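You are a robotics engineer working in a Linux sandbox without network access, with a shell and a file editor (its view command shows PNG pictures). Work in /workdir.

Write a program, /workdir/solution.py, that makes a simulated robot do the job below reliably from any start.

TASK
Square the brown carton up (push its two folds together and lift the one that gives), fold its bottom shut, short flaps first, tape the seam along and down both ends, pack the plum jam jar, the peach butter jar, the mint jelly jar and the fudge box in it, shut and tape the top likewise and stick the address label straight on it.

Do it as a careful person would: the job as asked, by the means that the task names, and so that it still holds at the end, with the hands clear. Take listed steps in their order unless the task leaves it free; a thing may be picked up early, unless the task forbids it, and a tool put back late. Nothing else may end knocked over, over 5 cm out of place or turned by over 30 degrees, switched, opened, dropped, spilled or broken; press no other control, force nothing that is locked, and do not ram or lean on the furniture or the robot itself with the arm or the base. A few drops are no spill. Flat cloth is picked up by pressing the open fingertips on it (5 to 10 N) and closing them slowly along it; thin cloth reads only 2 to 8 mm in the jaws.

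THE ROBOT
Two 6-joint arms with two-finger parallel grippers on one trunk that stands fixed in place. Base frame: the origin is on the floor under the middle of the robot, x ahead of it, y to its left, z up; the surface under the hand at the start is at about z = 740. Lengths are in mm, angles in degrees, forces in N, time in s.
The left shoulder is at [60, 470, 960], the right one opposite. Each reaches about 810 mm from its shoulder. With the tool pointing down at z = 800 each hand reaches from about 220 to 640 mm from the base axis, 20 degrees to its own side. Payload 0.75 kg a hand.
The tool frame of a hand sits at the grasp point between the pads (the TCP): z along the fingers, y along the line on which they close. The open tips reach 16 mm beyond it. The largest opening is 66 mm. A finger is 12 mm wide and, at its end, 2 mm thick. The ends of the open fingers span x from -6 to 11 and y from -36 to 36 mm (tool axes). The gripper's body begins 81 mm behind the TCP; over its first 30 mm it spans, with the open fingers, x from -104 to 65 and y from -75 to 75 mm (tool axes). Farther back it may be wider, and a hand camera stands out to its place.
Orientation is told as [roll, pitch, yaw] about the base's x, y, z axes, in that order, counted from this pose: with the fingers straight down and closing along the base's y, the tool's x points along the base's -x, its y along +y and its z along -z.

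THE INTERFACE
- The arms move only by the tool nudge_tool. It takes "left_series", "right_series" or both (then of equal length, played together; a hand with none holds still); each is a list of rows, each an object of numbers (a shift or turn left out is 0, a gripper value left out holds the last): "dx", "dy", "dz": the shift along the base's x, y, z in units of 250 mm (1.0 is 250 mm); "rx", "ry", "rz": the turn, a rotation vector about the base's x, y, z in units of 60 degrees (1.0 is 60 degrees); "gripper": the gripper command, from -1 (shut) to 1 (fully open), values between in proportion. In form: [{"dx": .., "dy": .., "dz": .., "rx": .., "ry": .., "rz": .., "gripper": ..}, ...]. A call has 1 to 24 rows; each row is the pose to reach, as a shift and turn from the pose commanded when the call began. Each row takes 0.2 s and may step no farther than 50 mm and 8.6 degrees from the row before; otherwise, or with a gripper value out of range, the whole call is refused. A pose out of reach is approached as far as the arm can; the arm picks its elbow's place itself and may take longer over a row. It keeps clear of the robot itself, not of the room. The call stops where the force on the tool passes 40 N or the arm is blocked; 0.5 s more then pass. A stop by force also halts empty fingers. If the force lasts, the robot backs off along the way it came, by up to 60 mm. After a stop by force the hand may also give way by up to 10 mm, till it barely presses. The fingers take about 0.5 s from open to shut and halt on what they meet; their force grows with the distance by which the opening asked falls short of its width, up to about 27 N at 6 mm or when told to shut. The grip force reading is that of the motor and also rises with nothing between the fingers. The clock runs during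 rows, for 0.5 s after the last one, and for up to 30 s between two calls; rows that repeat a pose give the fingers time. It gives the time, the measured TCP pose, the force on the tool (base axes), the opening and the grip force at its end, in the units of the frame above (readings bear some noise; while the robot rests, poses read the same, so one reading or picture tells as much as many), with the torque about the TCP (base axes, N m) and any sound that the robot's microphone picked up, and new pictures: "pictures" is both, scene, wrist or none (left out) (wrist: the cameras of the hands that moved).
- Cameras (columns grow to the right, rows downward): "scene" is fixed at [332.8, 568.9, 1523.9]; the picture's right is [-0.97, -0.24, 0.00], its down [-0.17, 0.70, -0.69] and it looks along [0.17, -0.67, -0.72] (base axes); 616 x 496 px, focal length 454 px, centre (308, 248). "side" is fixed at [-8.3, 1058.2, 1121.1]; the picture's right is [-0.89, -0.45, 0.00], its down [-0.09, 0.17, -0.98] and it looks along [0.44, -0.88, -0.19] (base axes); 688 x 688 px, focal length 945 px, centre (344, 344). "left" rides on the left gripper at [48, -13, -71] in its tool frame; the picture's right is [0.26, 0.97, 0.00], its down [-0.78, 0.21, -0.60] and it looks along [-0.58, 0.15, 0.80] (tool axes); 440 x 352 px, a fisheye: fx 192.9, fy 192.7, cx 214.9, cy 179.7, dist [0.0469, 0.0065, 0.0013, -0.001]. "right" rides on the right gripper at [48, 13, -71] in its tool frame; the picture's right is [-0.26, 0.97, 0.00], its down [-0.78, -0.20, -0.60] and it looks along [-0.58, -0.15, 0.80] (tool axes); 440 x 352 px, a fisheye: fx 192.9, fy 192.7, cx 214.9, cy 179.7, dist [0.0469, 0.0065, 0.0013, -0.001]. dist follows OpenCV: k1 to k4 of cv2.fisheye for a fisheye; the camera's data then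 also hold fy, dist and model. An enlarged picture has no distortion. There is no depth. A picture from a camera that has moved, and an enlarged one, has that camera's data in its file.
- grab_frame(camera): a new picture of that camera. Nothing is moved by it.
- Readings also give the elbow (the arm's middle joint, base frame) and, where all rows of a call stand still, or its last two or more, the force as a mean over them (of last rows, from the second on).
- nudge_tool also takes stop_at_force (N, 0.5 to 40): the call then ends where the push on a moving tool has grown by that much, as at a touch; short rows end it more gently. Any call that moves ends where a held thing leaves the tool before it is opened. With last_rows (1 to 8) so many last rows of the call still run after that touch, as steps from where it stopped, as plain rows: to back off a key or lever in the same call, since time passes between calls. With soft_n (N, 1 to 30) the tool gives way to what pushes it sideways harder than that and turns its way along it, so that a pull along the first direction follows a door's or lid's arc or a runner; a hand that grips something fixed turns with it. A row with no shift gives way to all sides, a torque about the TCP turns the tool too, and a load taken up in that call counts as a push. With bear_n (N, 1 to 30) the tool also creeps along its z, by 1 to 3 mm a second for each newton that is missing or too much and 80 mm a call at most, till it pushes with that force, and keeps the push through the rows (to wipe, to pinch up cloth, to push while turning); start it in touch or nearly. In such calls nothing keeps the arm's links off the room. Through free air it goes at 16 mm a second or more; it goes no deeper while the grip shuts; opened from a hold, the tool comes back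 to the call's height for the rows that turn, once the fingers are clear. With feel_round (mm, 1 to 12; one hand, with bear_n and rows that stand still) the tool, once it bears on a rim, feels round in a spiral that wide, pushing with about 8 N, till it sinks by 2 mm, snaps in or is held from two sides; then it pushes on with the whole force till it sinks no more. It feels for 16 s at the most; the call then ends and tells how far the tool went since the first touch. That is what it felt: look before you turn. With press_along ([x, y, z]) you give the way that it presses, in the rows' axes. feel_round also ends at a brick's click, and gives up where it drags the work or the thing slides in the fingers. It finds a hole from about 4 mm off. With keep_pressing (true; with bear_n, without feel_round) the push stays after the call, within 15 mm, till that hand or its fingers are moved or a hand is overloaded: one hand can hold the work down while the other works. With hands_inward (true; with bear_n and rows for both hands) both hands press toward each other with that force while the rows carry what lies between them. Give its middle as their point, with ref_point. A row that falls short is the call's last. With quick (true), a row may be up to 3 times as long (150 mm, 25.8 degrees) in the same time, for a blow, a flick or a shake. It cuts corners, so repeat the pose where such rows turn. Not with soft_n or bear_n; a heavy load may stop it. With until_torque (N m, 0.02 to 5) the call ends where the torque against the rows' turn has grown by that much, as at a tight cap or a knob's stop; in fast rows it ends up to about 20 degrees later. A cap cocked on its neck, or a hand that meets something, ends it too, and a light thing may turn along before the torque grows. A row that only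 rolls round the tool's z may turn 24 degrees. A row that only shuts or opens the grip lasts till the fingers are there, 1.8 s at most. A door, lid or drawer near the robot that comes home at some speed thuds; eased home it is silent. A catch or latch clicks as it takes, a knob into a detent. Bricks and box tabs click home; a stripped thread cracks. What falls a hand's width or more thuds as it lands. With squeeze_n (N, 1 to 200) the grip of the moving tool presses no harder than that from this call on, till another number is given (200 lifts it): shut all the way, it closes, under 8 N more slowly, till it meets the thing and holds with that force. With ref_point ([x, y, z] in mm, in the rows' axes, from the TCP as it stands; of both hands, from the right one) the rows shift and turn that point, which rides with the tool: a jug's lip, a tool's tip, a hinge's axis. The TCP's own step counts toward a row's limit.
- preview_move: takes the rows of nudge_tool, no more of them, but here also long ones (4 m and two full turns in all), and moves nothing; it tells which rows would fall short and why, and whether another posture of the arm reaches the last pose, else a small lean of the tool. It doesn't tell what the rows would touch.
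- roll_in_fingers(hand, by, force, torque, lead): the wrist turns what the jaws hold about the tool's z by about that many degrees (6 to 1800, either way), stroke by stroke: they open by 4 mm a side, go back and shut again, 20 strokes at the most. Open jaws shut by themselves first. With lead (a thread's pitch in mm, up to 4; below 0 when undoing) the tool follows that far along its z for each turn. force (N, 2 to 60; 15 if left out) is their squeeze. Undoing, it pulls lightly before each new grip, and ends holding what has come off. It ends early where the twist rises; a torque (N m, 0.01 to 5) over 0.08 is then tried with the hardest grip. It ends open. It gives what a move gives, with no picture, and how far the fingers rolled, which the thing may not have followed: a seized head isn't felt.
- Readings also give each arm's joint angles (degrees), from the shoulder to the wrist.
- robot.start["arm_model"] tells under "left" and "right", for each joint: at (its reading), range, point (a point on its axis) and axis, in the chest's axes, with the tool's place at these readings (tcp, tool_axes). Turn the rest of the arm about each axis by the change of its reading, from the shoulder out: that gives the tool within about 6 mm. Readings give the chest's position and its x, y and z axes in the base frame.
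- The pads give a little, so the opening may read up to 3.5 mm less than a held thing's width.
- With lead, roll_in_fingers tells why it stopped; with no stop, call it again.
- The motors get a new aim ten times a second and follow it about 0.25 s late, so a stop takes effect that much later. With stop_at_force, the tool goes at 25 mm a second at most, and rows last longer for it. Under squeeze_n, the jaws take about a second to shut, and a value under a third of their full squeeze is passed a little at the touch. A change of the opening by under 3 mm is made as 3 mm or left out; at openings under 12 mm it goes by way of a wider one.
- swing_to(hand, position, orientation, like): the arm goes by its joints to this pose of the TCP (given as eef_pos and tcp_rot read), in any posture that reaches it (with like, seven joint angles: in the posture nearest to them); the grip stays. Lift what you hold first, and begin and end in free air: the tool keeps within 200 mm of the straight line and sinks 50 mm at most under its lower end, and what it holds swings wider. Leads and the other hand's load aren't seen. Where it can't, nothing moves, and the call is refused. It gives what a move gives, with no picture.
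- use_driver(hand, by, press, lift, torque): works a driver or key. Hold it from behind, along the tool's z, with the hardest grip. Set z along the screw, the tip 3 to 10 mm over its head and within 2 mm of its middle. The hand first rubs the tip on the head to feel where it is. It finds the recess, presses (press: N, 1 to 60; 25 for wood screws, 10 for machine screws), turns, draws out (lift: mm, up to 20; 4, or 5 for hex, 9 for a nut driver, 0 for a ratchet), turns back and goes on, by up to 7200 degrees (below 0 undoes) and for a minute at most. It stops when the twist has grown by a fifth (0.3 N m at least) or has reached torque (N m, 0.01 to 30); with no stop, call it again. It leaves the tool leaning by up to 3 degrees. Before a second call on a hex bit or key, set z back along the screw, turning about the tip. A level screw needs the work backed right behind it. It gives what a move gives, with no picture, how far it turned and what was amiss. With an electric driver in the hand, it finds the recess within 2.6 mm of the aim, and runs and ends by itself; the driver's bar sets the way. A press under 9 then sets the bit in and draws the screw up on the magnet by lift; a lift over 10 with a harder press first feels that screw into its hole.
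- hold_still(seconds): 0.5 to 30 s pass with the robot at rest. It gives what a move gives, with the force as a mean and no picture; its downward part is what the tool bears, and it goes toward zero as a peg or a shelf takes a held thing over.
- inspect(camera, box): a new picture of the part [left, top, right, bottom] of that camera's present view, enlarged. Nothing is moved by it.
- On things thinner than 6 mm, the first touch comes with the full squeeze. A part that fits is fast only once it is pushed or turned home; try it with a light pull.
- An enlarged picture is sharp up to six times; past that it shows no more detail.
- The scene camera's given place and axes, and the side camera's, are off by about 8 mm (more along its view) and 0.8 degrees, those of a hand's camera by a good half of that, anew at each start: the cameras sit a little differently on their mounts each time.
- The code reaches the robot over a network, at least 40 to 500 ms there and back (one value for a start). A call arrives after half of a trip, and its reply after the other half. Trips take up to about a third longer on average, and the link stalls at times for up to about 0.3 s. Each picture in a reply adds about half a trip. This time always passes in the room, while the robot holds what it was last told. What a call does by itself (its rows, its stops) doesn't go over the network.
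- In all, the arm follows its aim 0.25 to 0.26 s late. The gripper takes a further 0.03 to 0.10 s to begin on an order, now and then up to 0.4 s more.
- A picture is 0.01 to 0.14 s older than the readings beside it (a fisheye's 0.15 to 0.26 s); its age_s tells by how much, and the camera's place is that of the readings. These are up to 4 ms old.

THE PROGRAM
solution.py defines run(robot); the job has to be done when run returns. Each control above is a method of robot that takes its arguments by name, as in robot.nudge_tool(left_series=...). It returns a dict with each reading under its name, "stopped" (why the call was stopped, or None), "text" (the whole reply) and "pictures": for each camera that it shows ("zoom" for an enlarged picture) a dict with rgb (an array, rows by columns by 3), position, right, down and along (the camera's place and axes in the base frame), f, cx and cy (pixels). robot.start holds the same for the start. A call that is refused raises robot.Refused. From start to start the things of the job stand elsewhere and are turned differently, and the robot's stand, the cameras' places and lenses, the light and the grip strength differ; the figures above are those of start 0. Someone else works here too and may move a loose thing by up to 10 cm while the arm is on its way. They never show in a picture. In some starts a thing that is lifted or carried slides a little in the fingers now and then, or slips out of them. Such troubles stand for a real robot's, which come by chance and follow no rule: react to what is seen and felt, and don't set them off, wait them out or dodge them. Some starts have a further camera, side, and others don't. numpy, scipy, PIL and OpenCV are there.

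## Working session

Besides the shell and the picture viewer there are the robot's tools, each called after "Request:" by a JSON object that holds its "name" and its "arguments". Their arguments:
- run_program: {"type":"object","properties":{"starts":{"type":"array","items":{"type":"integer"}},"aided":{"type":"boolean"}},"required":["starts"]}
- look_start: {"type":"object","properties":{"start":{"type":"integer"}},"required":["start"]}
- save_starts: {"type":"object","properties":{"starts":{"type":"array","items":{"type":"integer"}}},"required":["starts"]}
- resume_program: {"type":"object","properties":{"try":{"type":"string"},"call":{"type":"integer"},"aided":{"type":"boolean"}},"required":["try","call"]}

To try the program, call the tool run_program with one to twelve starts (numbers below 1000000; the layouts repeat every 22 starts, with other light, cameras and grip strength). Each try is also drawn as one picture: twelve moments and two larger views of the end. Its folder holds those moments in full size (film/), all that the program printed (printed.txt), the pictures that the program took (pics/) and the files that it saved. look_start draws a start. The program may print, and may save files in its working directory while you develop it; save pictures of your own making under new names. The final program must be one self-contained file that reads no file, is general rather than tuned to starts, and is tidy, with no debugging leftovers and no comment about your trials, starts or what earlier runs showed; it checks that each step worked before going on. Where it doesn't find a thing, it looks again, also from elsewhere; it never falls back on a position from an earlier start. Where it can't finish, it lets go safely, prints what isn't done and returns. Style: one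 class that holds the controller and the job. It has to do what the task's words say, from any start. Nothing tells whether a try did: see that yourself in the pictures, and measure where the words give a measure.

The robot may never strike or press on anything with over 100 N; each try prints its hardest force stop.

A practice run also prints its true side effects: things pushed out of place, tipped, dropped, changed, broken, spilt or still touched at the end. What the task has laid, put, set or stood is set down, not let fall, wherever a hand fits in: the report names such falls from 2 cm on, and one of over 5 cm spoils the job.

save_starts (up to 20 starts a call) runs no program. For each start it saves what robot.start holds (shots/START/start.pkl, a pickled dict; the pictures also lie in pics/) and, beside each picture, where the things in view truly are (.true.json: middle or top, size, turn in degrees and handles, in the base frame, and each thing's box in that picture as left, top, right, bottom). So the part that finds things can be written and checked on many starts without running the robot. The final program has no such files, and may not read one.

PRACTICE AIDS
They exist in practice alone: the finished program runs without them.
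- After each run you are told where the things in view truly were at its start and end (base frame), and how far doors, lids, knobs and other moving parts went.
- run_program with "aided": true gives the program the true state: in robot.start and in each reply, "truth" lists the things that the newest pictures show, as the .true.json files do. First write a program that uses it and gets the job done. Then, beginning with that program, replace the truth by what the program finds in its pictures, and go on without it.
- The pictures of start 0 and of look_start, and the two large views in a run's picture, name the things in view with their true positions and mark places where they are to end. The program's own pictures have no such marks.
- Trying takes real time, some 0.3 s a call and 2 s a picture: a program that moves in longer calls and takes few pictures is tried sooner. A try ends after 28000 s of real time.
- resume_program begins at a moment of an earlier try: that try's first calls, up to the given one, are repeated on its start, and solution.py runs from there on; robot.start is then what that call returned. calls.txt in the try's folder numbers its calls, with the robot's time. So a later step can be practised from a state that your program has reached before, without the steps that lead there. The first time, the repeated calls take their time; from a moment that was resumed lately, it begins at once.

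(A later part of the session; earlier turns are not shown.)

Request:
{"name": "run_program", "arguments": {"starts": [1,5,13], "aided": true}}

```text
start 1: the program ran to its end; ended at 880 s after 575 calls; force stops 0; side effects: none; picture: runs/080_start1/film.png
truly, at the start (base frame, mm): brown carton middle [465.0, 32.0, 742.0], turned -90.0 degrees; plum jam jar middle [465.0, 185.0, 773.0], turned -122.0 degrees; brown carton inside top [423.0, 32.0, 816.0], turned -90.0 degrees; peach butter jar middle [686.0, 249.0, 773.0], turned 137.0 degrees; mint jelly jar middle [575.0, -487.0, 773.0], turned 116.0 degrees; fudge box middle [468.0, -491.0, 760.0], turned -56.0 degrees; address label middle [415.0, 330.0, 815.0], turned -90.0 degrees; brown carton left bottom flap middle [384.0, 60.0, 748.0], turned to 0.0 degrees (shut 90.0, open 0.0); brown carton front bottom flap middle [380.0, 32.0, 742.0], turned to 0.0 degrees (shut 90.0, open 0.0); brown carton left wall middle [465.0, 60.0, 748.0], turned to 2.0 degrees (shut 90.0, open 0.0); label feeder middle [441.0, 330.0, 777.0], turned -90.0 degrees; brown carton left top flap middle [546.0, 60.0, 748.0], turned to 0.0 degrees (shut 90.0, open 0.0); brown carton back bottom flap middle [380.0, -112.0, 751.0], turned to 0.0 degrees (shut 90.0, open 0.0); brown carton front top flap middle [550.0, 32.0, 742.0], turned to 0.0 degrees (shut 90.0, open 0.0); brown carton back wall middle [465.0, -112.0, 751.0], turned to 178.0 degrees (shut 90.0, open 0.0); brown carton back top flap middle [550.0, -112.0, 751.0], turned to 0.0 degrees (shut 90.0, open 0.0)
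truly, at the end (base frame, mm): brown carton middle [373.0, -68.0, 790.0], turned 158.0 degrees; plum jam jar middle [332.0, -20.0, 780.0], turned 91.0 degrees; brown carton inside top [400.0, 1.0, 748.0], turned 158.0 degrees; peach butter jar middle [432.0, -62.0, 780.0], turned 71.0 degrees; mint jelly jar middle [367.0, 64.0, 780.0], turned -107.0 degrees; fudge box middle [417.0, 21.0, 765.0], turned 61.0 degrees; address label middle [410.0, 27.0, 840.0], turned -112.0 degrees; label feeder middle [441.0, 330.0, 777.0], turned -90.0 degrees; red tape gun middle [479.0, -291.0, 769.0], turned 17.0 degrees; brown carton front top flap middle [386.0, -34.0, 838.0], turned to 90.2 degrees (shut 90.0, open 0.0); brown carton back top flap middle [419.0, 34.0, 838.0], turned to 90.1 degrees (shut 90.0, open 0.0); brown carton back wall middle [432.0, 68.0, 790.0], turned to 88.2 degrees (shut 90.0, open 0.0); brown carton right top flap middle [342.0, 23.0, 834.0], turned to 89.8 degrees (shut 90.0, open 0.0); brown carton left top flap middle [463.0, -23.0, 834.0], turned to 89.8 degrees (shut 90.0, open 0.0); brown carton right wall middle [308.0, 38.0, 790.0], turned to 91.8 degrees (shut 90.0, open 0.0); brown carton left wall middle [497.0, -38.0, 790.0], turned to 91.8 degrees (shut 90.0, open 0.0)
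truly, parts that move: brown carton left bottom flap turns from 90 (shut) to 0 (open) degrees: 0 at the start, -0.1 to 160.5 on the way, 89.7 at the end; brown carton front bottom flap turns from 90 (shut) to 0 (open) degrees: 0 at the start, 0 to 90.4 on the way, 90 at the end; brown carton left wall turns from 90 (shut) to 0 (open) degrees: 2 at the start, 2 to 135 on the way, 91.8 at the end; brown carton left top flap turns from 90 (shut) to 0 (open) degrees: 0 at the start, 0 to 97 on the way, 89.8 at the end; brown carton back bottom flap turns from 90 (shut) to 0 (open) degrees: 0 at the start, -0.3 to 90.4 on the way, 90 at the end; brown carton front top flap turns from 90 (shut) to 0 (open) degrees: 0 at the start, -0.9 to 90.3 on the way, 90.2 at the end; brown carton back wall turns from 90 (shut) to 0 (open) degrees: 178 at the start, 45 to 178 on the way, 88.2 at the end; brown carton back top flap turns from 90 (shut) to 0 (open) degrees: 0 at the start, -0.8 to 90.3 on the way, 90.1 at the end
FAILED in label Unfinished('the carton was not found as it should be')

start 5: the program ran to its end; ended at 941 s after 618 calls; force stops 0; side effects: none; picture: runs/080_start5/film.png
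truly, at the start (base frame, mm): brown carton middle [465.0, 182.0, 742.0], turned -90.0 degrees; plum jam jar middle [648.0, 325.0, 773.0], turned -102.0 degrees; brown carton inside top [423.0, 182.0, 816.0], turned -90.0 degrees; peach butter jar middle [493.0, 345.0, 773.0], turned -11.0 degrees; mint jelly jar middle [650.0, -309.0, 773.0], turned -155.0 degrees; fudge box middle [527.0, -335.0, 760.0], turned -108.0 degrees; address label middle [415.0, 480.0, 815.0], turned -90.0 degrees; brown carton right bottom flap middle [384.0, 10.0, 744.0], turned to -0.0 degrees (shut 90.0, open 0.0); brown carton back bottom flap middle [380.0, 38.0, 751.0], turned to 0.0 degrees (shut 90.0, open 0.0); label feeder middle [441.0, 480.0, 777.0], turned -90.0 degrees; red tape gun middle [489.0, -163.0, 769.0], turned 6.0 degrees; brown carton back wall middle [465.0, 38.0, 751.0], turned to 178.0 degrees (shut 90.0, open 0.0); brown carton left wall middle [465.0, 210.0, 748.0], turned to 2.0 degrees (shut 90.0, open 0.0); brown carton left bottom flap middle [384.0, 210.0, 748.0], turned to 0.0 degrees (shut 90.0, open 0.0); brown carton left top flap middle [546.0, 210.0, 748.0], turned to 0.0 degrees (shut 90.0, open 0.0); brown carton back top flap middle [550.0, 38.0, 751.0], turned to 0.0 degrees (shut 90.0, open 0.0)
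truly, at the end (base frame, mm): brown carton middle [374.0, -32.0, 790.0], turned 159.0 degrees; plum jam jar middle [338.0, 19.0, 780.0], turned 52.0 degrees; brown carton inside top [400.0, 38.0, 748.0], turned 159.0 degrees; peach butter jar middle [428.0, -14.0, 780.0], turned 34.0 degrees; mint jelly jar middle [363.0, 95.0, 780.0], turned -66.0 degrees; fudge box middle [418.0, 61.0, 765.0], turned -116.0 degrees; address label middle [410.0, 69.0, 840.0], turned -107.0 degrees; brown carton back top flap middle [416.0, 72.0, 838.0], turned to 90.1 degrees (shut 90.0, open 0.0); label feeder middle [441.0, 480.0, 777.0], turned -90.0 degrees; brown carton back wall middle [430.0, 106.0, 790.0], turned to 88.8 degrees (shut 90.0, open 0.0); brown carton right top flap middle [341.0, 60.0, 834.0], turned to 89.8 degrees (shut 90.0, open 0.0); red tape gun middle [483.0, -141.0, 769.0], turned 24.0 degrees; brown carton front top flap middle [387.0, 3.0, 838.0], turned to 90.2 degrees (shut 90.0, open 0.0); brown carton right wall middle [307.0, 74.0, 790.0], turned to 91.2 degrees (shut 90.0, open 0.0); brown carton left top flap middle [463.0, 15.0, 834.0], turned to 89.8 degrees (shut 90.0, open 0.0); brown carton back bottom flap middle [416.0, 72.0, 742.0], turned to 90.0 degrees (shut 90.0, open 0.0)
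truly, parts that move: brown carton right bottom flap turns from 90 (shut) to 0 (open) degrees: -0 at the start, -0.5 to 160.4 on the way, 89.7 at the end; brown carton back bottom flap turns from 90 (shut) to 0 (open) degrees: 0 at the start, -0.2 to 90.1 on the way, 90 at the end; brown carton back wall turns from 90 (shut) to 0 (open) degrees: 178 at the start, 45 to 178 on the way, 88.8 at the end; brown carton left wall turns from 90 (shut) to 0 (open) degrees: 2 at the start, 2 to 135 on the way, 91.2 at the end; brown carton left bottom flap turns from 90 (shut) to 0 (open) degrees: 0 at the start, -0.4 to 163.8 on the way, 89.7 at the end; brown carton left top flap turns from 90 (shut) to 0 (open) degrees: 0 at the start, 0 to 95 on the way, 89.8 at the end; brown carton back top flap turns from 90 (shut) to 0 (open) degrees: 0 at the start, -0.3 to 90.6 on the way, 90.1 at the end; brown carton front bottom flap turns from 90 (shut) to 0 (open) degrees: 0 at the start, 0 to 90.5 on the way, 90 at the end
FAILED in label Unfinished('the carton was not found as it should be')

start 13: the program ran to its end; ended at 1216 s after 647 calls; force stops 0; side effects: none; picture: runs/080_start13/film.png
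truly, at the start (base frame, mm): brown carton middle [501.0, 161.0, 742.0], turned -92.0 degrees; plum jam jar middle [507.0, 366.0, 773.0], turned -42.0 degrees; brown carton inside top [459.0, 162.0, 816.0], turned -92.0 degrees; peach butter jar middle [634.0, 317.0, 773.0], turned -69.0 degrees; mint jelly jar middle [664.0, -345.0, 773.0], turned -157.0 degrees; fudge box middle [563.0, -383.0, 760.0], turned 175.0 degrees; address label middle [365.0, 430.0, 815.0], turned -90.0 degrees; label feeder middle [391.0, 430.0, 777.0], turned -90.0 degrees; brown carton back bottom flap middle [412.0, 19.0, 751.0], turned to 0.0 degrees (shut 90.0, open 0.0); brown carton left bottom flap middle [421.0, 191.0, 748.0], turned to 0.0 degrees (shut 90.0, open 0.0); brown carton right bottom flap middle [415.0, -9.0, 744.0], turned to -0.0 degrees (shut 90.0, open 0.0); brown carton left wall middle [502.0, 188.0, 748.0], turned to 2.0 degrees (shut 90.0, open 0.0); brown carton front bottom flap middle [416.0, 163.0, 742.0], turned to 0.0 degrees (shut 90.0, open 0.0); brown carton left top flap middle [583.0, 186.0, 748.0], turned to 0.0 degrees (shut 90.0, open 0.0); brown carton back wall middle [497.0, 16.0, 751.0], turned to 178.0 degrees (shut 90.0, open 0.0); brown carton right wall middle [496.0, -12.0, 744.0], turned to 2.0 degrees (shut 90.0, open 0.0)
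truly, at the end (base frame, mm): brown carton middle [366.0, -44.0, 790.0], turned 142.0 degrees; plum jam jar middle [343.0, 8.0, 780.0], turned 170.0 degrees; brown carton inside top [412.0, 14.0, 748.0], turned 142.0 degrees; peach butter jar middle [429.0, -58.0, 780.0], turned 153.0 degrees; mint jelly jar middle [391.0, 79.0, 780.0], turned -83.0 degrees; fudge box middle [435.0, 30.0, 765.0], turned -133.0 degrees; address label middle [440.0, 43.0, 869.0], turned -128.0 degrees; brown carton front top flap middle [367.0, -44.0, 875.0], turned to 1.0 degrees (shut 90.0, open 0.0); label feeder middle [391.0, 430.0, 777.0], turned -90.0 degrees; red tape gun middle [423.0, -197.0, 769.0], turned 16.0 degrees; brown carton back top flap middle [443.0, 48.0, 862.0], turned to 50.5 degrees (shut 90.0, open 0.0); brown carton right top flap middle [361.0, 52.0, 837.0], turned to 85.7 degrees (shut 90.0, open 0.0); brown carton back wall middle [460.0, 71.0, 790.0], turned to 88.6 degrees (shut 90.0, open 0.0); brown carton right wall middle [333.0, 76.0, 790.0], turned to 91.4 degrees (shut 90.0, open 0.0); brown carton left top flap middle [465.0, -26.0, 835.0], turned to 88.1 degrees (shut 90.0, open 0.0); brown carton left wall middle [494.0, -49.0, 790.0], turned to 91.4 degrees (shut 90.0, open 0.0)
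truly, parts that move: brown carton back bottom flap turns from 90 (shut) to 0 (open) degrees: 0 at the start, -0.8 to 90.5 on the way, 90 at the end; brown carton left bottom flap turns from 90 (shut) to 0 (open) degrees: 0 at the start, 0 to 167.3 on the way, 89.7 at the end; brown carton right bottom flap turns from 90 (shut) to 0 (open) degrees: -0 at the start, -0.9 to 165.3 on the way, 89.7 at the end; brown carton left wall turns from 90 (shut) to 0 (open) degrees: 2 at the start, 2 to 135 on the way, 91.4 at the end; brown carton front bottom flap turns from 90 (shut) to 0 (open) degrees: 0 at the start, -0.3 to 90.6 on the way, 90 at the end; brown carton left top flap turns from 90 (shut) to 0 (open) degrees: 0 at the start, -1.4 to 96.2 on the way, 88.1 at the end; brown carton back wall turns from 90 (shut) to 0 (open) degrees: 178 at the start, 45 to 178 on the way, 88.6 at the end; brown carton right wall turns from 90 (shut) to 0 (open) degrees: 2 at the start, 2 to 135 on the way, 91.4 at the end
FAILED in label Unfinished('the carton was not found as it should be')
```

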